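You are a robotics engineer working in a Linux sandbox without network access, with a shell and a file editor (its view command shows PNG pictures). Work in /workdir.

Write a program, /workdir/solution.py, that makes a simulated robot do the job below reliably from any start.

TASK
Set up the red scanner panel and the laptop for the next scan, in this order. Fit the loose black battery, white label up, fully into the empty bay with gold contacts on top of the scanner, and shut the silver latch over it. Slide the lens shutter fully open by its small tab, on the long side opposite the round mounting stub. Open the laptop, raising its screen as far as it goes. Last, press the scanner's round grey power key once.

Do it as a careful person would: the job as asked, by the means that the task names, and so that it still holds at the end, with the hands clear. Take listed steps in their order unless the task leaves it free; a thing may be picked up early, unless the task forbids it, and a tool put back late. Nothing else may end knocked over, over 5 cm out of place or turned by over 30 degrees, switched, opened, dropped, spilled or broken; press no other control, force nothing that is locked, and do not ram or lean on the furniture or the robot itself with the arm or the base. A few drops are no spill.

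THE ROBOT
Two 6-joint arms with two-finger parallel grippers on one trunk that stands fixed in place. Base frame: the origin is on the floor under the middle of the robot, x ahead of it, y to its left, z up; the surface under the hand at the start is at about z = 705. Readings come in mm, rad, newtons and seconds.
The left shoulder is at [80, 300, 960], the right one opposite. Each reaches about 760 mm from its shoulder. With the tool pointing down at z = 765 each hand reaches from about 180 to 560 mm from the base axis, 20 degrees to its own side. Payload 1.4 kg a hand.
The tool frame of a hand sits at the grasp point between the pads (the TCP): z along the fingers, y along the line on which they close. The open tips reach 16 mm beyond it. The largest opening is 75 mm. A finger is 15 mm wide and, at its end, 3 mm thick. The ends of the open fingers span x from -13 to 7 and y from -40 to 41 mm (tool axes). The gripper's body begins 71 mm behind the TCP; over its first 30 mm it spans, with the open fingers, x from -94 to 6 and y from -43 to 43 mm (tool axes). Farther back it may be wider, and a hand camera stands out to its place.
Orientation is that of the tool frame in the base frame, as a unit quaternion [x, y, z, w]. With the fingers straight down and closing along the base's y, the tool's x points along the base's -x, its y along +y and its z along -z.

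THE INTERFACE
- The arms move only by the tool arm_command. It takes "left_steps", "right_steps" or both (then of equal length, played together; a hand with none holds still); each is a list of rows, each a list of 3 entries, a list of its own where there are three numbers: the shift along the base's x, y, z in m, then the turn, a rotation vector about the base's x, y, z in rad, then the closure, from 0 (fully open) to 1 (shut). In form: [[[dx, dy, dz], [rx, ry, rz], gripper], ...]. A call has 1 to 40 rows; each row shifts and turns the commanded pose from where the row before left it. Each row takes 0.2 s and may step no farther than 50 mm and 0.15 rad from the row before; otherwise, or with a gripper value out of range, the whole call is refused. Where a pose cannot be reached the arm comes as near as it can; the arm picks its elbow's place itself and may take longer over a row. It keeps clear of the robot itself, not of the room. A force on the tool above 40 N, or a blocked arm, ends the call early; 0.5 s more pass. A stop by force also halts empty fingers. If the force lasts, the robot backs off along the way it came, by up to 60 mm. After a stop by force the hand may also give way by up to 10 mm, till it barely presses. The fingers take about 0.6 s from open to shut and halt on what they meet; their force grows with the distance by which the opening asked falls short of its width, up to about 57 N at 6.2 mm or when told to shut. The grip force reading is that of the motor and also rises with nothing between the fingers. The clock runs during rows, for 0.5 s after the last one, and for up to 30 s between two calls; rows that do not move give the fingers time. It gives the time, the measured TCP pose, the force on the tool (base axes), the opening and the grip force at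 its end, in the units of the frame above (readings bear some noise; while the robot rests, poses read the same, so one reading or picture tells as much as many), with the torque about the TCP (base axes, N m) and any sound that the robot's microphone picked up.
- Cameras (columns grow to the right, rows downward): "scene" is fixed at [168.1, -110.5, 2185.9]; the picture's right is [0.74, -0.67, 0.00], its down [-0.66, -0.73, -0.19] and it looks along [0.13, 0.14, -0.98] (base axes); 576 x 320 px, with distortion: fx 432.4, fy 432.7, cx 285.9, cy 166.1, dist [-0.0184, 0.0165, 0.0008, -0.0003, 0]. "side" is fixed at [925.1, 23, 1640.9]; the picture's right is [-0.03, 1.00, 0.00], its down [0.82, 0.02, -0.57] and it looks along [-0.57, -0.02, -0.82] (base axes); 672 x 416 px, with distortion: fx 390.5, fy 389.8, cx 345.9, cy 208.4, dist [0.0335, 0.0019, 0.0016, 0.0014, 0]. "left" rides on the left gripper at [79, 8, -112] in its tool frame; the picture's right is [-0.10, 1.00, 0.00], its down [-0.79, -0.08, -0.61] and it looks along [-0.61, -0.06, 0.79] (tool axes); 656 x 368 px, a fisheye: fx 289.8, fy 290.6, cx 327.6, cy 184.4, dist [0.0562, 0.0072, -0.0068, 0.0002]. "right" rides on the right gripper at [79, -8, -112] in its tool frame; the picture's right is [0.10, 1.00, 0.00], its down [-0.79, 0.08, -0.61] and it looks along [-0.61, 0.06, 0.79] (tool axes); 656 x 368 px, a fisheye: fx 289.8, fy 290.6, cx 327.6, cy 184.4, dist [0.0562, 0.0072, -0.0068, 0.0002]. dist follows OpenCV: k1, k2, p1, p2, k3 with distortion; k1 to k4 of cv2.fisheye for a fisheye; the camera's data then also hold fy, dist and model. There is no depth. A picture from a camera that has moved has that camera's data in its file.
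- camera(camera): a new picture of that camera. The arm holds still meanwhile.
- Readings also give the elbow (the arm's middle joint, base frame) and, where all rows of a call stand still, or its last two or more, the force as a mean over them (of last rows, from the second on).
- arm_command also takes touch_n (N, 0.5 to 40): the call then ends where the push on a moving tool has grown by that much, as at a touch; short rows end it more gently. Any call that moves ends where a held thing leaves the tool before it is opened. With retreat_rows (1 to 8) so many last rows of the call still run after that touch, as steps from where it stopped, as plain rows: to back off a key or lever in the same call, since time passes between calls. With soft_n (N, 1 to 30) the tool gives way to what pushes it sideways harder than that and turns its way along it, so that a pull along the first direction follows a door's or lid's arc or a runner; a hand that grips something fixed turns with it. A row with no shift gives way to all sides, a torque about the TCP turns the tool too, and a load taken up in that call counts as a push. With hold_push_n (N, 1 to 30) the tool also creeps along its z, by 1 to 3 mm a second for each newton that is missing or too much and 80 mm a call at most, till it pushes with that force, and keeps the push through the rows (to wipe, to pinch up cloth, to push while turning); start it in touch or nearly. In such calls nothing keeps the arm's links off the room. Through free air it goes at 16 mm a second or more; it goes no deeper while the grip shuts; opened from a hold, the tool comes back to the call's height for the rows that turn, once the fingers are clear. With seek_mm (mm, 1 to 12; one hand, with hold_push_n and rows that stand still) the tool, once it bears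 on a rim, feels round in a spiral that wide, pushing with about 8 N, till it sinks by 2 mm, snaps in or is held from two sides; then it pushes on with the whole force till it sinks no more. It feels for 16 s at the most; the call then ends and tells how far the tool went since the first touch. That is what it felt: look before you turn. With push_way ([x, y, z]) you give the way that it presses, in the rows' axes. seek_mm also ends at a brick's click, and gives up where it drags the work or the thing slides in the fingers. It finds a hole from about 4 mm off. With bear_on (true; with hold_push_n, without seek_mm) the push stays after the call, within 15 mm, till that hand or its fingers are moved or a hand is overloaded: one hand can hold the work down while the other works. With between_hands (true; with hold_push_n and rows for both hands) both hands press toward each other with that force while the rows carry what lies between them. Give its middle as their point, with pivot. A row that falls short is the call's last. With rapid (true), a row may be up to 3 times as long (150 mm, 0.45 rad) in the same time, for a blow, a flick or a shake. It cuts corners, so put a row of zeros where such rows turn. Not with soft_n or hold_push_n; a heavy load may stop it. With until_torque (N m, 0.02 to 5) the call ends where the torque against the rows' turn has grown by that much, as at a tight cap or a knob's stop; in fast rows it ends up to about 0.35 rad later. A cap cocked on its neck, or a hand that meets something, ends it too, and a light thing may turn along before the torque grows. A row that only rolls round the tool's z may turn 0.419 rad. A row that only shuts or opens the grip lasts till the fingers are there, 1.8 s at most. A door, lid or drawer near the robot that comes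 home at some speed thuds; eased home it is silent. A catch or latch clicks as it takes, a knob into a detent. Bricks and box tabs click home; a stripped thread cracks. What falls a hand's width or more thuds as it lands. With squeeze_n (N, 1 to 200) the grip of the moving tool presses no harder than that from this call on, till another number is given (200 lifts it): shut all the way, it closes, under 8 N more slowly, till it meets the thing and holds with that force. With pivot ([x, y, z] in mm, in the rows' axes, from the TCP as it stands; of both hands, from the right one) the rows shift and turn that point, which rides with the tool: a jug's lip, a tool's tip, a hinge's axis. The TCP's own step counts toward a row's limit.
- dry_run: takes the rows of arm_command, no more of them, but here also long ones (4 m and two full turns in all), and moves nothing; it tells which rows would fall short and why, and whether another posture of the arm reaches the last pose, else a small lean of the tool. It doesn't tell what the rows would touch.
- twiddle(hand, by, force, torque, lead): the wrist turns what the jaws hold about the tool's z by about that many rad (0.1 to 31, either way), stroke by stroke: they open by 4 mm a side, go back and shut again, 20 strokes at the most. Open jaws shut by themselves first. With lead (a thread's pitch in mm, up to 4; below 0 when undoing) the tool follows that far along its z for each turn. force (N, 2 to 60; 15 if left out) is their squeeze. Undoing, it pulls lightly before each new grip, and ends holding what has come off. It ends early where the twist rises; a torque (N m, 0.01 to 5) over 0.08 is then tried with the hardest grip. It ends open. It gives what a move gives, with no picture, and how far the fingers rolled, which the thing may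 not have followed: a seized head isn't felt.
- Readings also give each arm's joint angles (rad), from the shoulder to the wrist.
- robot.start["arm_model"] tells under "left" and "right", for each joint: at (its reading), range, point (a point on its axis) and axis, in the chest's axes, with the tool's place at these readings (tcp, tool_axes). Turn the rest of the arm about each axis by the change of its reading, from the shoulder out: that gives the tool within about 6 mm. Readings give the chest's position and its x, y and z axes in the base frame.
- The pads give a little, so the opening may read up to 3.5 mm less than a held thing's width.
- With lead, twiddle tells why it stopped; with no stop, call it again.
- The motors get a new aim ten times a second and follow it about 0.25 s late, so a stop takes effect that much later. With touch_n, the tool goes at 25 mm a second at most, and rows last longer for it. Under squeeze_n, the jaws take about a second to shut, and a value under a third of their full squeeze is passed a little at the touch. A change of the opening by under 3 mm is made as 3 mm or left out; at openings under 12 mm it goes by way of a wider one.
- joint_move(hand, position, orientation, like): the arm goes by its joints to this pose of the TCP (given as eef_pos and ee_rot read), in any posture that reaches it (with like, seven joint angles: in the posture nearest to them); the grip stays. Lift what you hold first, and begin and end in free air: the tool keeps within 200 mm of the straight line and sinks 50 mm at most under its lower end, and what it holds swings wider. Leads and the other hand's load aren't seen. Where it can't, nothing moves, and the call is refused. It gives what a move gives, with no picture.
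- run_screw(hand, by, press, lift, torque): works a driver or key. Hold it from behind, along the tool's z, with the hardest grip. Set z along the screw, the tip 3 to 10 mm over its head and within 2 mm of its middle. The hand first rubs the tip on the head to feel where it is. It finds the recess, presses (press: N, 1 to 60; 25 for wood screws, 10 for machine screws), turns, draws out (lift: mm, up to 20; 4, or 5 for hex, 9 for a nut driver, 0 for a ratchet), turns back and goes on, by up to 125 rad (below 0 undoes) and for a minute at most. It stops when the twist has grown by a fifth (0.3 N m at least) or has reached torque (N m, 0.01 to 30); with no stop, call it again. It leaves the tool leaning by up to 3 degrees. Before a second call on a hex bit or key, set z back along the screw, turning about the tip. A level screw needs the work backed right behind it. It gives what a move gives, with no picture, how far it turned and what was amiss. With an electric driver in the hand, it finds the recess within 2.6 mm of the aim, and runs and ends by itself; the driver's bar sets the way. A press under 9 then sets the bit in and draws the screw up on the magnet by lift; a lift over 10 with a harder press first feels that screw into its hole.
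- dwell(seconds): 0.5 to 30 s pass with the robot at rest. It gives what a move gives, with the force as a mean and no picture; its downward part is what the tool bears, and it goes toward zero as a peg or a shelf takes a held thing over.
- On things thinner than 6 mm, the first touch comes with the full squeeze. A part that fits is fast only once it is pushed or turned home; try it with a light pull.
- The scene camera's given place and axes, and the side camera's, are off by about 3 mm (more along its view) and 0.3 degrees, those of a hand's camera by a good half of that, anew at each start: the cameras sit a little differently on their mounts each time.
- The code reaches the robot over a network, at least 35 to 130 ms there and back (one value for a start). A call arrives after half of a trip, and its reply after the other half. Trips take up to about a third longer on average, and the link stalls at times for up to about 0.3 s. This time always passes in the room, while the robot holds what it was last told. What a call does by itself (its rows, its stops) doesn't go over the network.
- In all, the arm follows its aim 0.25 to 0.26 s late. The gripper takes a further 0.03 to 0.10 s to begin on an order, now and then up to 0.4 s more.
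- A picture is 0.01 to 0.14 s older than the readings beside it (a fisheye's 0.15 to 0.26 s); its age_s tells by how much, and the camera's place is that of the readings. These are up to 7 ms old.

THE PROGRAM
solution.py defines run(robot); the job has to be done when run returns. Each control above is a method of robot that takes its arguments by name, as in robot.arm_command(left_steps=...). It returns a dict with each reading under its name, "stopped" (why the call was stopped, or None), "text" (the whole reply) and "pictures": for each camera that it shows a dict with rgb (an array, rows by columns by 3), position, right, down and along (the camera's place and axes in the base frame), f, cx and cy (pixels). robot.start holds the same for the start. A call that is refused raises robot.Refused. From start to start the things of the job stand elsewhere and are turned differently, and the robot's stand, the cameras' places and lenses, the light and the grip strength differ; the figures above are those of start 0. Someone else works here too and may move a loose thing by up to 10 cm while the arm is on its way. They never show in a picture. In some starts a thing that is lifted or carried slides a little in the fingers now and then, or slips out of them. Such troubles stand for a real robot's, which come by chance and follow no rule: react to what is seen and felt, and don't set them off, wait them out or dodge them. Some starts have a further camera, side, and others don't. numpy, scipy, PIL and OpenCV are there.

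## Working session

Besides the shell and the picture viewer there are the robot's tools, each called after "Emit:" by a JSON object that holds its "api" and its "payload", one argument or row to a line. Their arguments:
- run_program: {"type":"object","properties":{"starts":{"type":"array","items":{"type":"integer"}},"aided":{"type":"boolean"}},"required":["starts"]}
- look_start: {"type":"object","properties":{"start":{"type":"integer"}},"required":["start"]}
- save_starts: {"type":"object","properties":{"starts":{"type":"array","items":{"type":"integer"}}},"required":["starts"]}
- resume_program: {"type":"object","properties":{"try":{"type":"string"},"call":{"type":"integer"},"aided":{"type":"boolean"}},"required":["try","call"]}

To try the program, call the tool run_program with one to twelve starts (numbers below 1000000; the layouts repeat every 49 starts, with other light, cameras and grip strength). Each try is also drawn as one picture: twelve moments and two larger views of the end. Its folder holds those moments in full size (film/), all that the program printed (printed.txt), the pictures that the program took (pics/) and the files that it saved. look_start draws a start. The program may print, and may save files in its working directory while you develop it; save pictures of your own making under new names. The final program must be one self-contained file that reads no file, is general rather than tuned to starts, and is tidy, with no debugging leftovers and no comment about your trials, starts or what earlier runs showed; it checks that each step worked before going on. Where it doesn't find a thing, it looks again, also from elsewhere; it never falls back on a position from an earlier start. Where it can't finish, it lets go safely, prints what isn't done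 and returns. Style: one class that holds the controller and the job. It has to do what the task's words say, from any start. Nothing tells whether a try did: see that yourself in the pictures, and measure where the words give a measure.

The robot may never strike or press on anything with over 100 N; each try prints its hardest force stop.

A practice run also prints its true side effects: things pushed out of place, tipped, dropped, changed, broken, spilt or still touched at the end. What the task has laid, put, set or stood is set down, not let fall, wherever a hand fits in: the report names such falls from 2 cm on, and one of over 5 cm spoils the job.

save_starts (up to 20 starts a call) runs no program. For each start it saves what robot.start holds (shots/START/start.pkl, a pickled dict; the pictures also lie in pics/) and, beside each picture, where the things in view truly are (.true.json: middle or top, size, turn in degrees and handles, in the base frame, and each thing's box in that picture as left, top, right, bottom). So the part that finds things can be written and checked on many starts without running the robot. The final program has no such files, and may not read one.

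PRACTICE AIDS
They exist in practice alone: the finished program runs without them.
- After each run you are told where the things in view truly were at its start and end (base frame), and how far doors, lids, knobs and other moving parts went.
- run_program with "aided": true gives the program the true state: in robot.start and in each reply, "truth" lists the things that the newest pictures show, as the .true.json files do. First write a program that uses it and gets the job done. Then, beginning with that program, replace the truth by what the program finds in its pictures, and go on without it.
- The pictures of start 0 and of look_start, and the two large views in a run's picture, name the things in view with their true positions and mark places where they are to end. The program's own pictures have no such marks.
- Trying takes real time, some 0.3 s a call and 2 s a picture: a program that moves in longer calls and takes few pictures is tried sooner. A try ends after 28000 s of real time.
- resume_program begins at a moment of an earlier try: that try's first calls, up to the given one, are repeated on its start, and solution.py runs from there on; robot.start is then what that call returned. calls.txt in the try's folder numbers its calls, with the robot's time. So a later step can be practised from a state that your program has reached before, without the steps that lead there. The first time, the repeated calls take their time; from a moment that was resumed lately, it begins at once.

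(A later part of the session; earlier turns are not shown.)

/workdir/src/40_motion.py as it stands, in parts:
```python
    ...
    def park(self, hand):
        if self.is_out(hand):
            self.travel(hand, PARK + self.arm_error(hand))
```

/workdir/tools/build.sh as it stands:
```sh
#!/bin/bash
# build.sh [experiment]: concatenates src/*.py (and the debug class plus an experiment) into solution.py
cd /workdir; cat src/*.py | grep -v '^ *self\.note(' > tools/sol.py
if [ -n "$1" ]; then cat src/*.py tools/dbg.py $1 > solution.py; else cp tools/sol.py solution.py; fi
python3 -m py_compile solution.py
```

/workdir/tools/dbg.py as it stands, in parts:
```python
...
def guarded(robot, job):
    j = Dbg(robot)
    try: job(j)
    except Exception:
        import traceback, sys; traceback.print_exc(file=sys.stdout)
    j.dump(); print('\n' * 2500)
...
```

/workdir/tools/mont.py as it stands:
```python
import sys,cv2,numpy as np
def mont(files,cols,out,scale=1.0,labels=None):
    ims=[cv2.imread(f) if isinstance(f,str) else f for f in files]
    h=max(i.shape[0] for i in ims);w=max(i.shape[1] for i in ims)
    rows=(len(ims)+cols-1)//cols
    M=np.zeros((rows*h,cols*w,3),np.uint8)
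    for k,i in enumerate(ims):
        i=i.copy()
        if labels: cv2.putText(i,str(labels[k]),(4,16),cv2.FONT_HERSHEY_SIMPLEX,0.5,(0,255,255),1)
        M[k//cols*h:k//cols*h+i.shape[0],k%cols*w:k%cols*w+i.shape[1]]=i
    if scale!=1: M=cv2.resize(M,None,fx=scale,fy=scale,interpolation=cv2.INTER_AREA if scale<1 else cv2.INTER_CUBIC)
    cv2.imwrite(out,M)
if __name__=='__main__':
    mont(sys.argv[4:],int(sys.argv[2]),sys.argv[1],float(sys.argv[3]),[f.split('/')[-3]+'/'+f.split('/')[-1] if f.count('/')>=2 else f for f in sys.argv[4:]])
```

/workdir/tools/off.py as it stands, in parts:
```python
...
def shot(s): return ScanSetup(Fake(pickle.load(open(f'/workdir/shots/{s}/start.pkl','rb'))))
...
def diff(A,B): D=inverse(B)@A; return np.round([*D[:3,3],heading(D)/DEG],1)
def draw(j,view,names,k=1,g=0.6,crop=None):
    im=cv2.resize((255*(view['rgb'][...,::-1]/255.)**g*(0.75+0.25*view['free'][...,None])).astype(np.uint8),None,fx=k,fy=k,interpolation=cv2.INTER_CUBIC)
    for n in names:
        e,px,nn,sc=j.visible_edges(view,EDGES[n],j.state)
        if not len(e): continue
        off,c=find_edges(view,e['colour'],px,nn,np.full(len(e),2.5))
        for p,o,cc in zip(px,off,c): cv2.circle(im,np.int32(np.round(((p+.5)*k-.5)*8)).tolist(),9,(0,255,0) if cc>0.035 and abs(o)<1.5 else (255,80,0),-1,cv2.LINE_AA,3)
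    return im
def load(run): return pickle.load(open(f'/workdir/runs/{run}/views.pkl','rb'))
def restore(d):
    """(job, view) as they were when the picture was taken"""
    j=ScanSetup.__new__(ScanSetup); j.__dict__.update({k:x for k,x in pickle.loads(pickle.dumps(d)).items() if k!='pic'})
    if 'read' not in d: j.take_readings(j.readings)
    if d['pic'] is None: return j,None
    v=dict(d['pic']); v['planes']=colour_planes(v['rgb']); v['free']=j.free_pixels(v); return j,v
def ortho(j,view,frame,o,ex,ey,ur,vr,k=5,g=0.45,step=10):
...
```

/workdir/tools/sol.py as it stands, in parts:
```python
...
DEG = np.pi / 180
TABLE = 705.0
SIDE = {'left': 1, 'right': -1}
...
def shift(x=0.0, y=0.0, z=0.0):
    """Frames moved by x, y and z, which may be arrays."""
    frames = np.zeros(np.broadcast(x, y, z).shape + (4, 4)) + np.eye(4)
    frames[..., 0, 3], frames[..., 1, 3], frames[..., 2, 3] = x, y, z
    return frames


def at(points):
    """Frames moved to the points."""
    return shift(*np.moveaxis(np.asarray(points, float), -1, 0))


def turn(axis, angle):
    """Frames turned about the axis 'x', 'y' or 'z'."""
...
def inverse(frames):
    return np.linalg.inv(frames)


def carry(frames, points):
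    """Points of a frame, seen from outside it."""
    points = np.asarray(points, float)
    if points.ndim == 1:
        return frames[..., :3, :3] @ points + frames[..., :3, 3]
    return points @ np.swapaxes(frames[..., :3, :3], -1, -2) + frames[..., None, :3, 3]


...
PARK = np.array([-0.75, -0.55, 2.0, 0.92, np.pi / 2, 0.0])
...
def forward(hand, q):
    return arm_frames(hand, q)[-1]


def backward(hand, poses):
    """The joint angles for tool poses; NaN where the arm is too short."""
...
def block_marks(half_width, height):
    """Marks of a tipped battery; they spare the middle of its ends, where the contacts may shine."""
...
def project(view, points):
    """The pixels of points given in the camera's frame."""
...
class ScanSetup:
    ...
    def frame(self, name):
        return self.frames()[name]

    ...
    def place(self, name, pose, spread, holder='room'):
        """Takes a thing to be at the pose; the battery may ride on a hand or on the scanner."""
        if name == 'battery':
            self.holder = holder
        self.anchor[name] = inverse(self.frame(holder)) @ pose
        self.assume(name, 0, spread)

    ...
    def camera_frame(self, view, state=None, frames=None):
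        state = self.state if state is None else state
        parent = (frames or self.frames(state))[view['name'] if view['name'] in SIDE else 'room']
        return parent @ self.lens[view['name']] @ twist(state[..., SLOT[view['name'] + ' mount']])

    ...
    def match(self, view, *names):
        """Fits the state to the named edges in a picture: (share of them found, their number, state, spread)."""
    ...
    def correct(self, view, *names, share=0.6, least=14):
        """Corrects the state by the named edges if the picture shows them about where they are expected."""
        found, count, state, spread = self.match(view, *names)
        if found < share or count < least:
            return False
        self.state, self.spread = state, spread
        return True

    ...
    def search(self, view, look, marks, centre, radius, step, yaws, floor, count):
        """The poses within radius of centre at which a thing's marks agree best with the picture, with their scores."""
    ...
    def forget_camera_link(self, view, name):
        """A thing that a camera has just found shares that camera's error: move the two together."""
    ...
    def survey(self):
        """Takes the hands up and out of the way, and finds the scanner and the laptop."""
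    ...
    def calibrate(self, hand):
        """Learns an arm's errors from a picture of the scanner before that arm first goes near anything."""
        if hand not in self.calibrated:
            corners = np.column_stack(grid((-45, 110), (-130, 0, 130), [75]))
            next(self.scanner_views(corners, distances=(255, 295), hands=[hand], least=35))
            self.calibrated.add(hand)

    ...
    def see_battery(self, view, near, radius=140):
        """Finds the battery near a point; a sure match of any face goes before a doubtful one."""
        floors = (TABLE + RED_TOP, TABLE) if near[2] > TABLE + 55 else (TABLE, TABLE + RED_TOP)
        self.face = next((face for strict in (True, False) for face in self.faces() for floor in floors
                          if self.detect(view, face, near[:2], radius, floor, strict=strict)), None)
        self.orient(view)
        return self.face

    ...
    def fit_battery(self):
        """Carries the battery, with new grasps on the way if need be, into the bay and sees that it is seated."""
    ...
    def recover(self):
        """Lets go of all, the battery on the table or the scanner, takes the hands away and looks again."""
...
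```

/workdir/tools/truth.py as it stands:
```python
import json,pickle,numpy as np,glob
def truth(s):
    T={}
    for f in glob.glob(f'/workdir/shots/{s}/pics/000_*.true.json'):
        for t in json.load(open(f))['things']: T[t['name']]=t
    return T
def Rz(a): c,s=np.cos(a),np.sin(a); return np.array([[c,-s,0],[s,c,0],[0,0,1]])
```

```bash
cd /workdir && cat >> tools/off.py <<'E'
import json,glob,os
def pic(run,name):
    p=f'/workdir/runs/{run}/pics/{name}'; d=json.load(open(p+'.json')); d['rgb']=cv2.imread(p+'.png')[...,::-1].copy(); return d
def from_pics(run,name,scanner,laptop,width=0.0):
    """(job, view) of a plain run's picture; scanner and laptop as (x, y, yaw) from the report"""
    j=shot(0); cam=name.split('_')[1]
    def given(v):
        g=at(v['position']); g[:3,:3]=Rotation.from_matrix(np.array([v['right'],v['down'],v['along']]).T).as_matrix(); return g
    for h in SIDE: j.lens[h]=inverse(forward(h,j.read[h]))@given(j.robot.pics[h]); j.read[h]=PARK.copy(); j.aim[h]=PARK.copy(); j.last_seen[h]=PARK.copy()
    v=pic(run,name)
    if cam in SIDE:
        j.read[cam]=backward(cam,given(v)@inverse(j.lens[cam])); j.readings[cam+'_width']=width; j.last_seen[cam]=j.read[cam]
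    j.place('scanner',shift(*scanner[:2],TABLE)@turn('z',scanner[2]*DEG),[1,1,.5,.003,.003,.01])
    j.place('laptop',shift(*laptop[:2],TABLE)@turn('z',laptop[2]*DEG)@shift(30.3,137.65),[1,1,.5,.003,.003,.01])
    j.robot.pics[cam]=v; v=j.look(cam); j.taken_from=np.eye(4)
    if not j.correct(v,'scanner'):
        print('scanner not matched',j.match(v,'scanner')[:2])
    return j,v
E
cat > v/t_603.py <<'E'
np.set_printoptions(suppress=True)
ims=[]
for name in ('041_left','078_left','122_left'):
    j,v=from_pics('072_start603',name,(286,-70,-21),(714,168,-87))
    c=np.array([290,130,735.])
    for look,marks in (('back',block_marks(19,30)),('flank',block_marks(15,38))):
        b=(j.state.copy(),j.spread.copy(),dict(j.anchor))
        for n,(score,pose) in enumerate(j.search(v,look,marks,c[:2],140,3.5,np.arange(0,180,10)*DEG,TABLE,3)):
            j.place('battery',pose,[3,5,.5,.005,.005,.1]); j.forget_camera_link(v,'battery'); m=j.match(v,look)
            print(name,look,'%.2f %.2f %d sum %.2f'%(score,m[0],m[1],score+2*m[0]),diff(pose,np.eye(4)),diff(pose,j.frame('scanner')))
            if n==0 and look=='flank':
                j.state=m[2]; im=draw(j,v,[look,'scanner'],3); p=project(v,carry(inverse(j.camera_frame(v)),pose[:3,3]))*3; x,y=np.clip(p.astype(int),240,[1700,860]); ims.append(im[y-240:y+240,x-220:x+220])
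            j.state,j.spread,j.anchor=b[0].copy(),b[1].copy(),dict(b[2])
    print('->',j.see_battery(v,c), diff(j.frame('battery'),j.frame('scanner')) if j.face else '')
cv2.imwrite('/workdir/v/a.png',np.hstack(ims))
E
tools/py < v/t_603.py
```

```text
scanner not matched (np.float64(0.4473684210526316), 17)
041_left back 0.89 0.44 18 sum 1.77 [160.5  84.5 705.    0. ] [-172.5   99.3    0.    21. ]
041_left back 0.80 0.38 14 sum 1.55 [157.   77.5 705.  170. ] [-173.3   91.5    0.  -169. ]
041_left back 0.73 0.46 21 sum 1.64 [311.  112.5 705.  130. ] [-42.1 179.3   0.  151. ]
041_left flank 0.89 0.66 23 sum 2.20 [160.5  84.5 705.    0. ] [-172.5   99.3    0.    21. ]
041_left flank 0.70 0.65 22 sum 1.99 [160.5  77.5 705.  170. ] [-170.    92.7    0.  -169. ]
041_left flank 0.69 0.30 8 sum 1.28 [153.5  88.  705.   40. ] [-180.3  100.     0.    61. ]
-> None 
scanner not matched (np.float64(0.48717948717948717), 19)
078_left back 0.89 0.46 17 sum 1.81 [160.5  84.5 705.    0. ] [-172.5   99.3    0.    21. ]
078_left back 0.81 0.62 15 sum 2.06 [157.  81. 705. 170.] [-174.5   94.7    0.  -169. ]
078_left back 0.75 0.45 13 sum 1.65 [160.5  60.  705.    0. ] [-163.8   76.4    0.    21. ]
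078_left flank 0.87 0.55 22 sum 1.97 [160.5  84.5 705.    0. ] [-172.5   99.3    0.    21. ]
078_left flank 0.71 0.57 23 sum 1.86 [160.5  81.  705.  170. ] [-171.3   96.     0.  -169. ]
078_left flank 0.68 0.96 27 sum 2.61 [160.5  60.  705.    0. ] [-163.8   76.4    0.    21. ]
-> flank [-98.2  72.6  -0.   19.8]
122_left back 0.69 0.52 24 sum 1.73 [153.5  56.5 705.   10. ] [-168.3   71.9    0.1   30.6]
122_left back 0.68 0.30 7 sum 1.29 [293.5 109.  705.   90. ] [-55.7 170.3   0.  110.6]
122_left back 0.67 0.37 13 sum 1.42 [153.5  46.  705.  140. ] [-164.7   62.1    0.1  160.6]
122_left flank 0.72 0.22 5 sum 1.15 [293.5 109.  705.   90. ] [-55.7 170.3   0.  110.6]
122_left flank 0.70 0.22 8 sum 1.13 [153.5  46.  705.  150. ] [-164.7   62.1    0.1  170.6]
122_left flank 0.66 0.53 21 sum 1.71 [164.  60. 705.   0.] [-159.7   78.9    0.1   20.6]
-> None 
```

View /workdir/v/a.png

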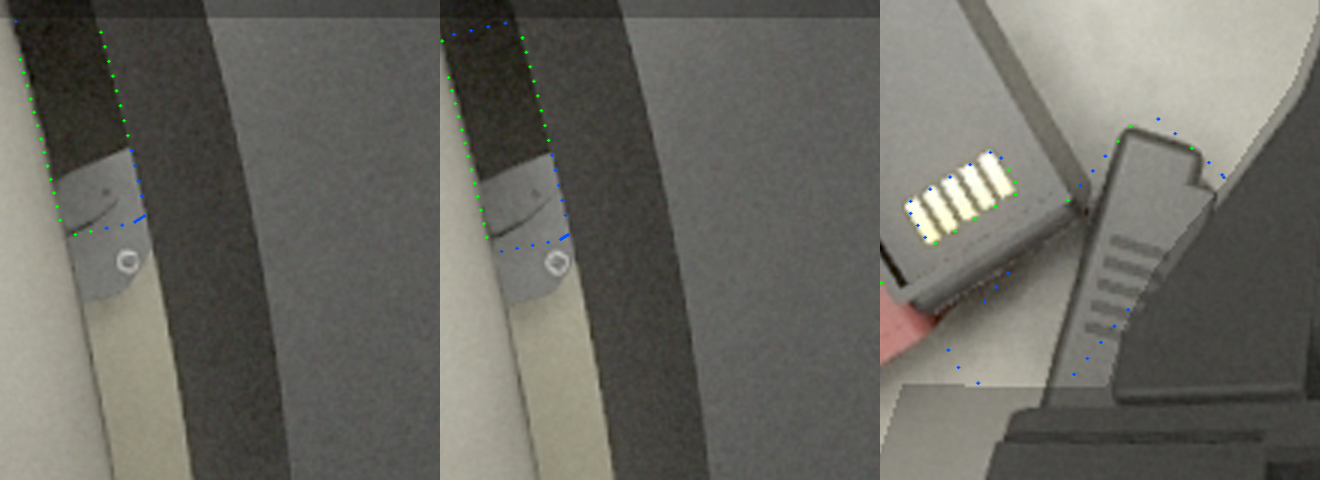

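```bash
cd /workdir && cat > exp/e40.py <<'E'
def run(robot): guarded(robot, job)
def job(j):
    j.survey()
    for k in range(3):
        try:
            j.fit_battery(); break
        except RuntimeError as e:
            print('Mishap', e)
            if k < 2: j.recover()
E
tools/build.sh exp/e40.py; cat src/70_controls.py
```

```text
    # --------------------------------------------------------- latch, shutter and key

    def plan_slide(self, points, ways, touch, moved, aside=0):
        """The hand and its poses, in the scanner's frame, that come down beside a part and push it along the points.

        Each point gives the tips' lowest height. The first pose hovers, the second stands short of the first point.
        """
        scanner = self.frame('scanner')
        turns = turn('z', -heading(scanner)) @ leaning((0, 8, 16, 30, 45, 60))
        poses = shift(z=tip_lead(turns, [-UP])) @ touching(points, ways, turns)
        start = at(aside * EAST - 12 * ways[0]) @ poses[:, :1]
        paths = np.concatenate([shift(z=45) @ start, start, poses], 1)
        moved = {name: scanner @ frames[[0, 0, *range(len(points))]] for name, frames in moved.items()}
        cost = 12 * angle_between(turns[:, :3, 2], -UP) + 0.25 * tip_lead(turns, ways).max(1)
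        hand, index = self.best_path(scanner @ paths, cost, 0, touch=touch, moved=moved)
        return hand and (hand, paths[index], ways)

    def slide(self, hand, path, ways):
        """Comes down beside a part of the scanner, pushes it along the path, and draws back."""
        self.travel(hand, self.frame('scanner') @ path[0], 0)
        for height in (22, 0):
            self.check_scanner(hand)
            self.settle(hand, self.frame('scanner') @ shift(z=height) @ path[1], 2, 3)
        scanner = self.frame('scanner')
        self.heard = ''
        self.push(hand, scanner @ path[2:], ways @ scanner[:3, :3].T, 6, beyond=7, level=True)
        self.relax(hand)
        self.doubt('scanner', NUDGED)
        back = at(scanner[:3, :3] @ [8, 0, 4]) @ self.tool(hand)
        self.move(hand, back, shift(z=45) @ back, pace=12)

    def plan_latch(self):
        """A push on the latch's fin, along its arc."""
        bars = LATCH_PIVOT @ turn('z', np.linspace(min(self.value('latch'), 80 * DEG), LATCH_SHUT + 2 * DEG, 6))
        return self.plan_slide(carry(bars, [42, -3, 106]), bars[:, :3, 1], ('bar', 'fin'), {'latch': bars})

    def shut_latch(self):
        """Swings the latch over the battery; it is shut if it was heard to take or is seen there."""
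        for _ in range(3):
            self.bring_within_reach('scanner', self.plan_latch)
            self.slide(*self.confirmed(self.plan_latch))
            taken = 'click' in self.heard
            self.assume('latch', LATCH_SHUT, 0.05)
            sweep = carry(LATCH_PIVOT, [[0, 0, 103], [50, 0, 103], [0, 50, 103]])
            angle = self.measure(next(self.scanner_views(sweep)), 'latch', np.arange(0, 93, 2) * DEG)
            self.note('latch %.0f' % (angle / DEG), None)
            if angle > LATCH_SHUT - (20 if taken else 3) * DEG:
                self.assume('latch', LATCH_SHUT, 0.02)
                return True
        return False

    def plan_shutter(self):
        """A push on the shutter's tab, as low on it as the hand can get."""
        tabs = shift(y=np.linspace(min(self.value('shutter'), 28), SHUTTER_TRAVEL + 2, 3))
        plans = (self.plan_slide(carry(tabs, [x, 7, z]), tabs[:, :3, 1], ('tab',), {'shutter': tabs}, aside)
                 for x, z, aside in ((135, 36, 3.5), (136, 43, 2.5), (138, 45, 0)))
        return next(filter(None, plans), None)

    def see_shutter(self):
        """Measures how far the shutter is open."""
        view = next(self.scanner_views([[141, 10, 53], [141, 46, 53]], EAST + UP))
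        self.measure(view, 'shutter', np.arange(0, 37, 0.5))
        self.note('shutter %.1f' % self.value('shutter'), None)

    def open_shutter(self):
        """Pushes the tab against its stop and sees that it is there."""
        for least in SHUTTER_TRAVEL - np.array([0.6, 1.1, 2.1]):
            self.bring_within_reach('scanner', *[self.plan_key] * (not self.key_touched),
                                    lambda: self.value('shutter') > least or self.plan_shutter())
            if self.value('shutter') <= least:
                self.slide(*self.confirmed(self.plan_shutter))
                self.assume('shutter', SHUTTER_TRAVEL - 3, 3)
                self.see_shutter()
            if self.value('shutter') > least:
                return True
        return False

    def plan_key(self, leans=(0, 8, 16)):
        """The hand and its pose, in the scanner's frame, with the shut tips on the power key.

        The hand stands about upright: when it leans, its soft wrist lets the key bounce.
        """
        scanner = self.frame('scanner')
        turns = turn('z', -heading(scanner)) @ leaning(leans)
        poses = touching(POWER_KEY, -UP[None], turns)
        paths = scanner @ shift(z=np.array([45, 0])) @ poses
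        hand, index = self.best_path(paths, 30 * angle_between(turns[:, :3, 2], -UP), 0,
                                     touch=('strip', 'scanner'), margin=2)
        return hand and (hand, poses[index, 0])

    def plan_far_key(self):
        """As plan_key, with the hand leaning farther if it has to."""
        return self.plan_key() or self.plan_key((22, 28)) or self.plan_key((40, 50))

    def display_lit(self):
        """Whether the scanner's display, which is black while it is off, shines blue; a second view confirms a no."""
        for _, view in zip(range(2), self.scanner_views(DISPLAY[::7])):
            pixels = project(view, carry(inverse(self.camera_frame(view)) @ self.frame('scanner'), DISPLAY))
            blue = -sample(view['planes'][GOLD], pixels)[sample(view['free'], pixels) > 0.9]
            self.note('display %d %s' % (len(blue), np.round(np.percentile(np.r_[blue, 0], (25, 50, 75)), 2)), None)
            if (blue > 0.045).sum() > 0.6 * max(len(blue), 30):
                return True
        return False

    def press_power_key(self):
        """Presses the key, unless an earlier try is seen to have switched the scanner on."""
        if not (self.key_touched and self.display_lit()):
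            self.bring_within_reach('scanner', self.plan_key, self.plan_far_key)
            self.press(*self.confirmed(self.plan_far_key))
            if not self.display_lit():
                raise RuntimeError('the display stays dark')
        return True

    def press(self, hand, pose):
        """Presses the key to its bottom in one go and lets go of it smartly, so that it switches only once.

        The softer the arm is, the faster its aim has to move for the force to rise briskly.
        """
        self.travel(hand, self.frame('scanner') @ shift(z=45) @ pose, 0)
        self.heard, self.key_touched = '', True
        for height in (22, 10):
            self.check_scanner(hand)
            self.settle(hand, self.frame('scanner') @ shift(z=height) @ pose, 1.5, 3)
        down = self.frame('scanner') @ shift(z=-2) @ pose
        self.note('key %.0f' % (angle_between(pose[:3, 2], -UP) / DEG), False, hand, down)
        aims, pressure = self.aims(hand, [down]), self.give(hand, -8 * UP)
        pace = np.clip(4.2 * softness(hand, self.joints(hand), UP) - 4.5, 6, 17)
        for stroke in (aims + [aims[-1] + pressure], [aims[-1] + 1.5 * pressure]):
            if 'click' in self.heard or not self.play(hand, stroke, pace):
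                break
        self.note('key', False, hand, down)
        aim = forward(hand, self.aim[hand])
        inward = unit((arm_frames(hand, self.aim[hand])[0] - aim)[:3, 3] * [1, 1, 0])
        self.play(hand, [backward(hand, at(115 * UP + 20 * inward) @ aim)], 140, still=3, rapid=True)
        self.note('key', False, hand, down)
        self.doubt('scanner', NUDGED)
```

Emit:
{"api": "run_program", "payload": {
  "starts": [603],
  "aided": true
}}

```text
start 603: the program ran to its end; ended at 52 s after 45 calls; force stops 0; side effects: none; picture: runs/073_start603/film.png
truly, at the start (base frame, mm): red scanner panel middle [286.0, -70.0, 755.0], turned -21.0 degrees; battery latch middle [294.0, -16.0, 811.0], turned to 90.0 degrees (shut 0.0, open 90.0); lens shutter middle [399.0, -127.0, 742.0], slid to 0.0 (shut 0.0, open 34.0); laptop lid middle [737.0, 140.0, 815.0], turned to 30.0 degrees (shut 0.0, open 110.0); scanner power key middle [206.0, -170.0, 775.0], slid to -0.0 (shut 0.0, open 2.0); battery pack middle [300.0, 200.0, 720.0], turned -90.0 degrees; scanner scan key middle [220.0, -132.0, 775.0], slid to -0.0 (shut 0.0, open 2.0); laptop space key middle [698.0, 196.0, 738.0], slid to -0.0 (shut 0.0, open 2.0); laptop middle [714.0, 168.0, 725.0], turned -87.0 degrees; laptop escape key middle [788.0, 316.0, 738.0], slid to -0.0 (shut 0.0, open 2.0); laptop cord middle [616.0, 431.0, 540.0]; laptop enter key middle [742.0, 60.0, 738.0], slid to -0.0 (shut 0.0, open 2.0)
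truly, at the end (base frame, mm): red scanner panel middle [286.0, -70.0, 755.0], turned -21.0 degrees; battery latch middle [294.0, -16.0, 811.0], turned to 90.0 degrees (shut 0.0, open 90.0); lens shutter middle [399.0, -127.0, 742.0], slid to 0.0 (shut 0.0, open 34.0); laptop lid middle [737.0, 140.0, 815.0], turned to 30.0 degrees (shut 0.0, open 110.0); scanner power key middle [206.0, -170.0, 775.0], slid to -0.0 (shut 0.0, open 2.0); battery pack middle [282.0, 44.0, 789.0], turned -21.0 degrees; scanner scan key middle [220.0, -132.0, 775.0], slid to -0.0 (shut 0.0, open 2.0)
truly, parts that move: battery latch turns from 0 (shut) to 90 (open) degrees: 90 at the start, 90 to 90 on the way, 90 at the end; lens shutter slides from 0 (shut) to 34 (open) mm: 0 at the start, 0 to 0 on the way, 0 at the end; laptop lid turns from 0 (shut) to 110 (open) degrees: 30 at the start, 30 to 30 on the way, 30 at the end; scanner power key slides from 0 (shut) to 2 (open) mm: -0 at the start, -0 to -0 on the way, -0 at the end; scanner scan key slides from 0 (shut) to 2 (open) mm: -0 at the start, -0 to -0 on the way, -0 at the end; laptop space key slides from 0 (shut) to 2 (open) mm: -0 at the start, -0 to -0 on the way, -0 at the end; laptop escape key slides from 0 (shut) to 2 (open) mm: -0 at the start, -0 to -0 on the way, -0 at the end; laptop enter key slides from 0 (shut) to 2 (open) mm: -0 at the start, -0 to -0 on the way, -0 at the end
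```

```bash
cd /workdir && cat > exp/e41.py <<'E'
def run(robot):
    robot.start['pictures'] = {'scene': None, 'side': None}
    guarded(robot, job)
def job(j):
    j.closure['left'] = 1.0
    j.survey()
    j.calibrate('left')
    j.taken_from = shift(300, 200, TABLE) @ turn('z', -np.pi / 2)
    j.place('battery', shift(290, 130, TABLE + 90), [5] * 3 + [0.05] * 3)
    j.park('left')
    for k in range(2):
        try:
            j.fit_battery(); break
        except RuntimeError as e:
            print('Mishap', e)
            if k < 1: j.recover()
    print(j.truth.get('battery pack'))
E
tools/build.sh exp/e41.py; sed -n 140,260p src/40_motion.py
```

```text
            if self.readings['stopped']:
                self.aim[hand], self.trail[hand] = self.read_joints(hand), np.zeros(6)
            if self.holder == hand and self.width(hand) < 20:
                self.place('battery', self.frame('battery'), [30] * 3 + [0.5] * 3)
                raise RuntimeError('the battery slipped out of the fingers')
            if short or self.readings['stopped']:
                return False
        return True

    def grip(self, hand, width, **options):
        """Opens or shuts the fingers to the width."""
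        self.closure[hand] = float(np.clip(1 - width / OPEN, 0, 1))
        self.play(hand, [self.aim[hand]], still=3, **options)

    def wanted_joints(self, hand, poses):
        """The joint readings at which the tool is truly at the poses."""
        q = backward(hand, poses) - self.arm_error(hand)
        if np.isnan(q).any():
            raise RuntimeError('a pose is out of reach')
        return q

    def aims(self, hand, poses, start=None, ahead=0.0):
        """The aims that take the tool along straight lines through the poses.

        The aim moves on by as much as the tool has to from where it is (or from start), and by the joint
        angles ahead, so sag and pressure are kept; a joint that turns back is first led through its slack.
        """
        corners, path = [self.tool(hand) if start is None else start, *poses], []
        for a, b in zip(corners, corners[1:]):
            for share in np.linspace(0, 1, int(norm((b - a)[:3, 3]) / 15) + 2)[1:]:
                path.append(a + (b - a) * share)
                path[-1][:3, :3] = Rotation.from_rotvec(share * rotation_between(a, b)).as_matrix() @ a[:3, :3]
        aims, trail = [self.aim[hand]], self.trail[hand]
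        for step in np.diff(self.wanted_joints(hand, np.array([corners[0], *path])), axis=0) + ahead / len(path):
            slack = np.clip(trail + 3 * step, -SLACK, SLACK) - trail
            aims, trail = aims + [aims[-1] + slack, aims[-1] + slack + step], trail + slack
        return aims[1:]

    def move(self, hand, *poses, pace=20.0, **options):
        return self.play(hand, self.aims(hand, poses), pace, **options)

    def give(self, hand, force):
        """By how much the joints give under a force at the fingertips."""
        return tip_slopes(hand, self.joints(hand)) @ force / STIFFNESS

    def push(self, hand, poses, ways, limit, load=0.0, beyond=0, level=False):
        """Takes the tool along the poses, and beyond, against a load in the given ways of limit newtons at most.

        The aim runs ahead by what the joints give under the load. That is raised till the thing moves, and
        the steps grow while it does. With level, the tips are also held to the height of their path.
        """
        lengths = np.concatenate([[0], np.cumsum(norm(np.diff((poses @ TIP)[:, :3, 3], axis=0)))])
        course = interp1d(lengths, np.hstack([backward(hand, poses), ways]), axis=0, fill_value='extrapolate')
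        fine = course(np.arange(lengths[-1] + beyond))
        poses, ways, last = forward(hand, fine[:, :6]), fine[:, 6:], len(fine) - 1
        self.move(hand, poses[0], pace=8)
        start, ahead, reached, step, weight, stops, stuck = self.tool(hand), np.zeros(6), 0, 3, 0.0, 0, True
        soft = softness(hand, self.joints(hand), ways[0])
        for _ in range(60):
            goal, give = min(reached + step, last), self.give(hand, load * ways[reached] - weight * UP)
            pace = max(8, 2.5 * soft) if stuck else 8 if load < 11 else 3
            moved = self.play(hand, self.aims(hand, [poses[goal]], start, give - ahead), pace)
            start, ahead, before = poses[goal], give, reached
            errors = ((self.tool(hand) - poses) @ TIP)[:, :3, 3]
            reached, blocked = norm(errors).argmin(), 'blocked' in str(self.readings['stopped'])
            soft, soft_up = softness(hand, self.joints(hand), np.array([ways[reached], UP]))
            most, stuck, stops = min(limit, MOST_GIVE / soft), reached - before < 2, stops + (not moved)
            self.note('push %d/%d of %d %.1f N soft %.1f w %.1f' % (reached, goal, last, load, soft, weight), False, hand, poses[reached])
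            if reached >= last - 1 or (moved or blocked) and stuck and load > most - 0.5 or stops > 4:
                return
            if moved:
                load = np.clip(load + min((goal - reached) / soft + 1.5 * stuck, 5, 25 / soft), 0, most)
                step = np.clip(min(2 * (reached - before), last - 10 - reached), 3, 14)
                weight = np.clip(weight + 0.6 * level * errors[reached, 2] / soft_up, -5, 5)
            else:
                self.relax(hand)
                start, ahead, step, stuck = self.tool(hand), np.zeros(6), 3, True
                load = min(load + 2, most) if blocked else 0.8 * load

    def relax(self, hand):
        """Takes the pressure off: the aim goes to where the arm is."""
        self.play(hand, [self.read_joints(hand)], 15, still=0)
        self.trail[hand] = np.zeros(6)

    def miss(self, hand, pose):
        """How far the tool's tip and its turn, taken at 60 mm, are from the pose."""
        tool = self.tool(hand)
        return max(norm(((tool - pose) @ TIP)[:3, 3]), 60 * norm(rotation_between(tool, pose)))

    def settle(self, hand, pose, within=1.0, tries=4, pace=15.0):
        """Moves the tool through free air to the pose, and again while it misses that."""
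        for _ in range(tries):
            missed = self.miss(hand, pose)
            if missed > within:
                self.move(hand, pose, pace=pace)
                strained = np.abs(self.aim[hand] - self.read_joints(hand)).max() > 2 * DEG
                if strained and missed > 12 and self.miss(hand, pose) > max(12, 0.5 * missed):
                    raise RuntimeError(f'the {hand} hand has met something')

    def travel(self, hand, goal, width=None):
        """Takes the hand through free air to a pose or to joint angles; the other hand makes room first."""
        if np.ndim(goal) == 2:
            self.park(OTHER[hand])
            goal = backward(hand, goal)
        if width is not None and width < self.width(hand) - 3:
            self.grip(hand, width)
        loaded = self.holder == hand
        for room in (26 if loaded else 18, 18, 18, 12):
            if self.trunk_gap(hand, self.joints(hand)) < 0:
                self.move(hand, shift(x=10) @ self.tool(hand))
            route = self.route(hand, goal, room)
            if route is not None and self.play(hand, route - self.arm_error(hand), 28 if loaded else 40):
                if not loaded:
                    self.aim[hand] = self.read_joints(hand) + self.trail[hand]
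                if width is not None and width > self.width(hand) + 3:
                    self.grip(hand, width)
                return
        raise RuntimeError(f'the {hand} arm finds no free way')

    def park(self, hand):
        if self.is_out(hand):
```

Emit:
{"api": "resume_program", "payload": {
  "try": "072_start603",
  "call": 30,
  "aided": true
}}

```text
start 603: the program ran to its end; ended at 174 s after 59 calls; force stops 0; side effects: battery tipped; picture: runs/074_start603/film.png
truly, at the start (base frame, mm): red scanner panel middle [286.0, -70.0, 755.0], turned -21.0 degrees; battery latch middle [294.0, -16.0, 811.0], turned to 90.0 degrees (shut 0.0, open 90.0); lens shutter middle [399.0, -127.0, 742.0], slid to 0.0 (shut 0.0, open 34.0); laptop lid middle [737.0, 140.0, 815.0], turned to 30.0 degrees (shut 0.0, open 110.0); scanner power key middle [206.0, -170.0, 775.0], slid to -0.0 (shut 0.0, open 2.0); battery pack middle [300.0, 200.0, 720.0], turned -90.0 degrees; scanner scan key middle [220.0, -132.0, 775.0], slid to -0.0 (shut 0.0, open 2.0); laptop space key middle [698.0, 196.0, 738.0], slid to -0.0 (shut 0.0, open 2.0); laptop middle [714.0, 168.0, 725.0], turned -87.0 degrees; laptop escape key middle [788.0, 316.0, 738.0], slid to -0.0 (shut 0.0, open 2.0); laptop cord middle [616.0, 431.0, 540.0]; laptop enter key middle [742.0, 60.0, 738.0], slid to -0.0 (shut 0.0, open 2.0)
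truly, at the end (base frame, mm): red scanner panel middle [286.0, -70.0, 755.0], turned -21.0 degrees; battery latch middle [294.0, -16.0, 811.0], turned to 90.0 degrees (shut 0.0, open 90.0); lens shutter middle [399.0, -127.0, 742.0], slid to 0.0 (shut 0.0, open 34.0); laptop lid middle [737.0, 140.0, 815.0], turned to 30.0 degrees (shut 0.0, open 110.0); scanner power key middle [206.0, -170.0, 775.0], slid to -0.0 (shut 0.0, open 2.0); scanner scan key middle [220.0, -132.0, 775.0], slid to -0.0 (shut 0.0, open 2.0); laptop power key middle [834.0, -34.0, 738.0], slid to -0.0 (shut 0.0, open 2.0); battery pack middle [950.0, -452.0, 752.0], turned -90.0 degrees
truly, parts that move: battery latch turns from 0 (shut) to 90 (open) degrees: 90 at the start, 90 to 90 on the way, 90 at the end; lens shutter slides from 0 (shut) to 34 (open) mm: 0 at the start, 0 to 0 on the way, 0 at the end; laptop lid turns from 0 (shut) to 110 (open) degrees: 30 at the start, 30 to 30 on the way, 30 at the end; scanner power key slides from 0 (shut) to 2 (open) mm: -0 at the start, -0 to -0 on the way, -0 at the end; scanner scan key slides from 0 (shut) to 2 (open) mm: -0 at the start, -0 to -0 on the way, -0 at the end; laptop space key slides from 0 (shut) to 2 (open) mm: -0 at the start, -0 to -0 on the way, -0 at the end; laptop escape key slides from 0 (shut) to 2 (open) mm: -0 at the start, -0 to -0 on the way, -0 at the end; laptop enter key slides from 0 (shut) to 2 (open) mm: -0 at the start, -0 to -0 on the way, -0 at the end
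```

```bash
cd /workdir; grep -v '^$' runs/074_start603/printed.txt | cut -c1-200 | head -70; tools/build.sh; cat > v/t_603b.py <<'E'
np.set_printoptions(suppress=True)
V=load('074_start603')
ims=[]
for k,d in enumerate(V):
    if d['pic'] is None: continue
    print(k,d['pic']['name'],'%.0f'%d['readings']['t'],end=' | ')
E
tools/py < v/t_603b.py
```

```text
  see 4 left ('scanner',) 0.99 133 True
  see 5 left ('scanner',) 0.54 20 False
  detect left flank False
  detect left flank False
  detect left flank False
  detect left flank False
  detect scene flank False
  detect side flank False
  see 7 right ('right',) 0.96 54 True
  see 8 right ('scanner',) 0.98 81 True
  detect right flank False
  detect right flank False
  detect right flank False
  detect right flank False
  see 8 right ('right',) 0.96 54 True
  see 9 right ('scanner',) 1.00 119 True
  detect right flank False
  detect right flank False
  detect right flank False
  detect right flank False
  see 10 left ('scanner',) 0.00 0 False
  detect left flank False
  detect left flank False
  detect left flank False
  detect left flank False
  see 10 right ('right',) 1.00 56 True
  see 11 right ('scanner',) 0.00 0 False
  detect right flank False
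  detect right flank False
  detect right flank False
  detect right flank False
  see 11 right ('right',) 0.75 42 True
  see 12 right ('scanner',) 0.00 0 False
  detect right flank False
  detect right flank False
  detect right flank False
  detect right flank False
  see 13 left ('scanner',) 0.00 0 False
  detect left flank False
  detect left flank False
  detect left flank False
  detect left flank False
  see 13 right ('right',) 1.00 56 True
  see 14 right ('scanner',) 1.00 14 True
  detect right flank False
  detect right flank False
  detect right flank False
  detect right flank False
Mishap the battery is not to be seen
  see 16 scene ('scanner',) 0.85 120 True
  see 16 side ('scanner',) 0.93 119 True
  see 18 scene ('laptop',) 0.96 43 True
  see 18 side ('laptop',) 0.75 6 False
  see 19 left ('scanner',) 0.32 9 False
  detect left flank False
  detect left flank False
  detect left flank False
  detect left flank False
  detect scene flank False
  detect side flank False
  see 21 right ('right',) 0.98 55 True
  see 22 right ('scanner',) 0.99 89 True
  detect right flank False
  detect right flank False
  detect right flank False
  detect right flank False
  see 22 right ('right',) 0.95 53 True
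  see 23 right ('scanner',) 0.99 103 True
  detect right flank False
  detect right flank False
0 scene 36 | 1 side 36 | 2 scene 36 | 3 side 36 | 4 left 41 | 5 left 48 | 6 scene 54 | 7 side 54 | 8 right 60 | 9 right 63 | 10 left 73 | 11 right 82 | 12 right 87 | 13 left 97 | 14 right 106 | 15 scene 113 | 16 side 113 | 17 scene 113 | 18 side 113 | 19 left 117 | 20 scene 123 | 21 side 123 | 22 right 129 | 23 right 132 | 24 left 142 | 25 right 150 | 26 right 156 | 27 left 165 | 28 right 174 | 
```

```bash
cd /workdir && cat > v/t_603b.py <<'E'
np.set_printoptions(suppress=True)
V=load('074_start603')
ims=[]
c=np.array([296,117,705.])
for k in (4,5,19,6,7,8):
    j,v=restore(V[k]); j.correct(v,'scanner'); j.taken_from=np.eye(4)
    best=None
    for look,marks in (('back',block_marks(19,30)),('flank',block_marks(15,38))):
        b=(j.state.copy(),j.spread.copy(),dict(j.anchor))
        for n,(score,pose) in enumerate(j.search(v,look,marks,c[:2],40,3.5,np.arange(0,180,10)*DEG,TABLE,2)):
            j.place('battery',pose,[3,5,.5,.005,.005,.1]); j.forget_camera_link(v,'battery'); m=j.match(v,look)
            print(k,look,'%.2f %.2f %d sum %.2f'%(score,m[0],m[1],score+2*m[0]),diff(pose,np.eye(4)),diff(pose,j.frame('scanner')))
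            if n==0 and look=='flank':
                z=3 if v['name'] in SIDE else 8
                j.state=m[2]; im=draw(j,v,[look,'scanner'],z); im=np.pad(im,((300,300),(300,300),(0,0))); p=project(v,carry(inverse(j.camera_frame(v)),c+[0,0,20]))*z+300; x,y=p.astype(int); ims.append(im[y-220:y+220,x-220:x+220])
            j.state,j.spread,j.anchor=b[0].copy(),b[1].copy(),dict(b[2])
cv2.imwrite('/workdir/v/a.png',np.vstack([np.hstack(ims[:3]),np.hstack(ims[3:])]))
E
tools/py < v/t_603b.py
```

```text
4 back 0.68 0.32 7 sum 1.31 [313.5 124.  705.    0. ] [-37.7 194.   -0.2  21.2]
4 back 0.65 0.59 13 sum 1.83 [303.  127.5 705.  120. ] [-48.8 193.5  -0.2 141.2]
4 flank 0.67 0.17 4 sum 1.00 [310. 124. 705.   0.] [-41.  192.7  -0.2  21.2]
4 flank 0.65 0.72 13 sum 2.10 [303. 124. 705. 120.] [-47.5 190.2  -0.2 141.2]
5 back 0.66 0.47 14 sum 1.59 [285.5 110.  705.   20. ] [-58.8 170.8  -0.2  41.2]
5 back 0.62 0.29 11 sum 1.20 [282. 117. 705.  90.] [-64.6 176.1  -0.2 111.2]
5 flank 0.62 0.43 12 sum 1.48 [285.5 110.  705.    0. ] [-58.8 170.8  -0.2  21.2]
5 flank 0.60 0.26 10 sum 1.13 [282.  113.5 705.   90. ] [-63.3 172.8  -0.2 111.2]
19 back 0.62 0.49 20 sum 1.60 [299.5 106.5 705.  110. ] [-48.7 169.3  -0.2 131. ]
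19 back 0.62 0.47 14 sum 1.55 [289.  113.5 705.   20. ] [-61.1 172.1  -0.2  41. ]
19 flank 0.63 0.38 11 sum 1.39 [292.5 110.  705.    0. ] [-56.5 170.1  -0.2  21. ]
19 flank 0.61 0.26 10 sum 1.13 [285.5 117.  705.   90. ] [-65.6 174.1  -0.2 111. ]
6 back 0.70 0.39 17 sum 1.48 [289. 110. 705.  90.] [-55.9 172.   -0.3 111.2]
6 back 0.63 0.62 28 sum 1.87 [285.5 120.5 705.  130. ] [-63.  180.6  -0.3 151.2]
6 flank 0.63 0.70 31 sum 2.04 [285.5 120.5 705.  120. ] [-63.  180.6  -0.3 141.2]
6 flank 0.62 0.33 11 sum 1.28 [292.5 106.5 705.  160. ] [ -51.4  170.    -0.3 -178.8]
7 back 0.74 0.81 26 sum 2.37 [289.  127.5 705.  110. ] [-64.3 185.2  -0.2 131. ]
7 back 0.69 0.39 18 sum 1.47 [317. 131. 705.  70.] [-39.4 198.5  -0.2  91. ]
7 flank 0.66 0.50 20 sum 1.66 [317.  127.5 705.   70. ] [-38.1 195.2  -0.2  91. ]
7 flank 0.59 0.29 9 sum 1.17 [324. 117. 705. 110.] [-27.8 187.9  -0.2 131. ]
8 back 0.00 0.00 0 sum 0.00 [257.5  78.5 705.    0. ] [-74.8 130.   -0.2  21.1]
8 back 0.00 0.00 0 sum 0.00 [257.5  99.5 705.    0. ] [-82.4 149.6  -0.2  21.1]
8 flank 0.00 0.00 0 sum 0.00 [257.5  78.5 705.    0. ] [-74.8 130.   -0.2  21.1]
8 flank 0.00 0.00 0 sum 0.00 [257.5  99.5 705.    0. ] [-82.4 149.6  -0.2  21.1]Traceback (most recent call last):
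  File "<stdin>", line 18, in <module>
    return _nx.concatenate(arrs, 1, dtype=dtype, casting=casting)
           ~~~~~~~~~~~~~~~^^^^^^^^^^^^^^^^^^^^^^^^^^^^^^^^^^^^^^^
ValueError: all the input array dimensions except for the concatenation axis must match exactly, but along dimension 0, the array at index 0 has size 440 and the array at index 2 has size 0
```

View /workdir/v/a.png

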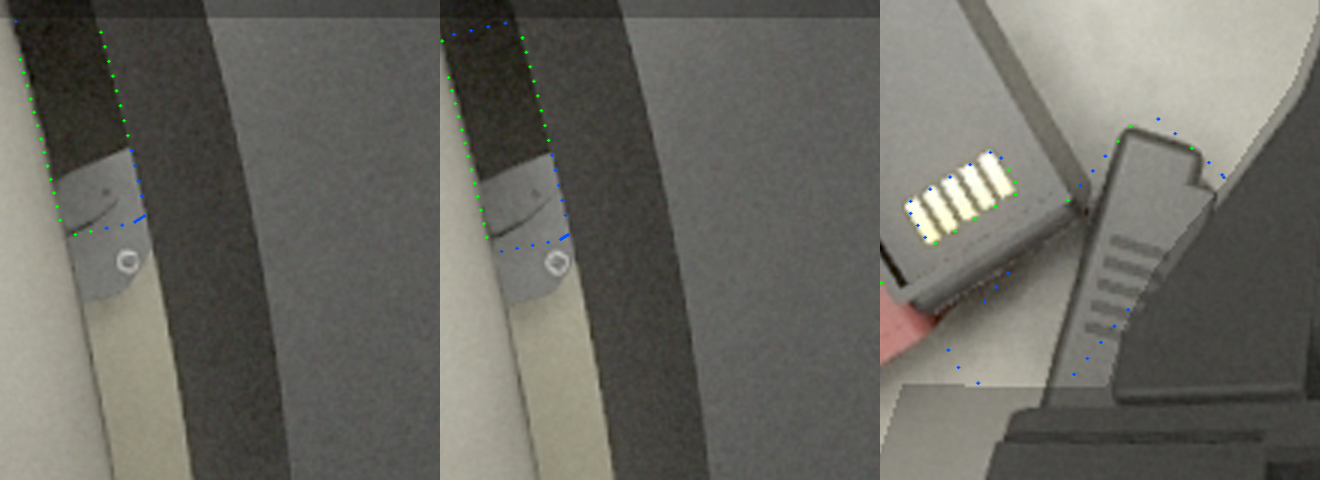

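```bash
cd /workdir && cat > v/t_603c.py <<'E'
np.set_printoptions(suppress=True)
V=load('074_start603')
ims=[]
for k in (4,5,19,6,7):
    j,v=restore(V[k]); print(k,j.match(v,'scanner')[:2]); j.correct(v,'scanner',share=0.3,least=8)
    ims.append(ortho(j,v,j.frame('scanner'),[0,0,37],[1,0,0],[0,1,0],(-130,20),(130,260),k=3,g=0.8,step=20))
j,v=restore(V[5]); j.correct(v,'scanner',share=0.3,least=8)
im=draw(j,v,['scanner'],2)[:390,400:850]; ims.append(im)
cv2.imwrite('/workdir/v/a.png',np.vstack([np.hstack(ims[:3]),np.hstack(ims[3:])]))
E
tools/py < v/t_603c.py
```

```text
4 (np.float64(0.9851851851851852), 133)
5 (np.float64(0.5405405405405406), 20)
19 (np.float64(0.32142857142857145), 9)
6 (np.float64(0.8450704225352113), 120)
7 (np.float64(0.9296875), 119)
```

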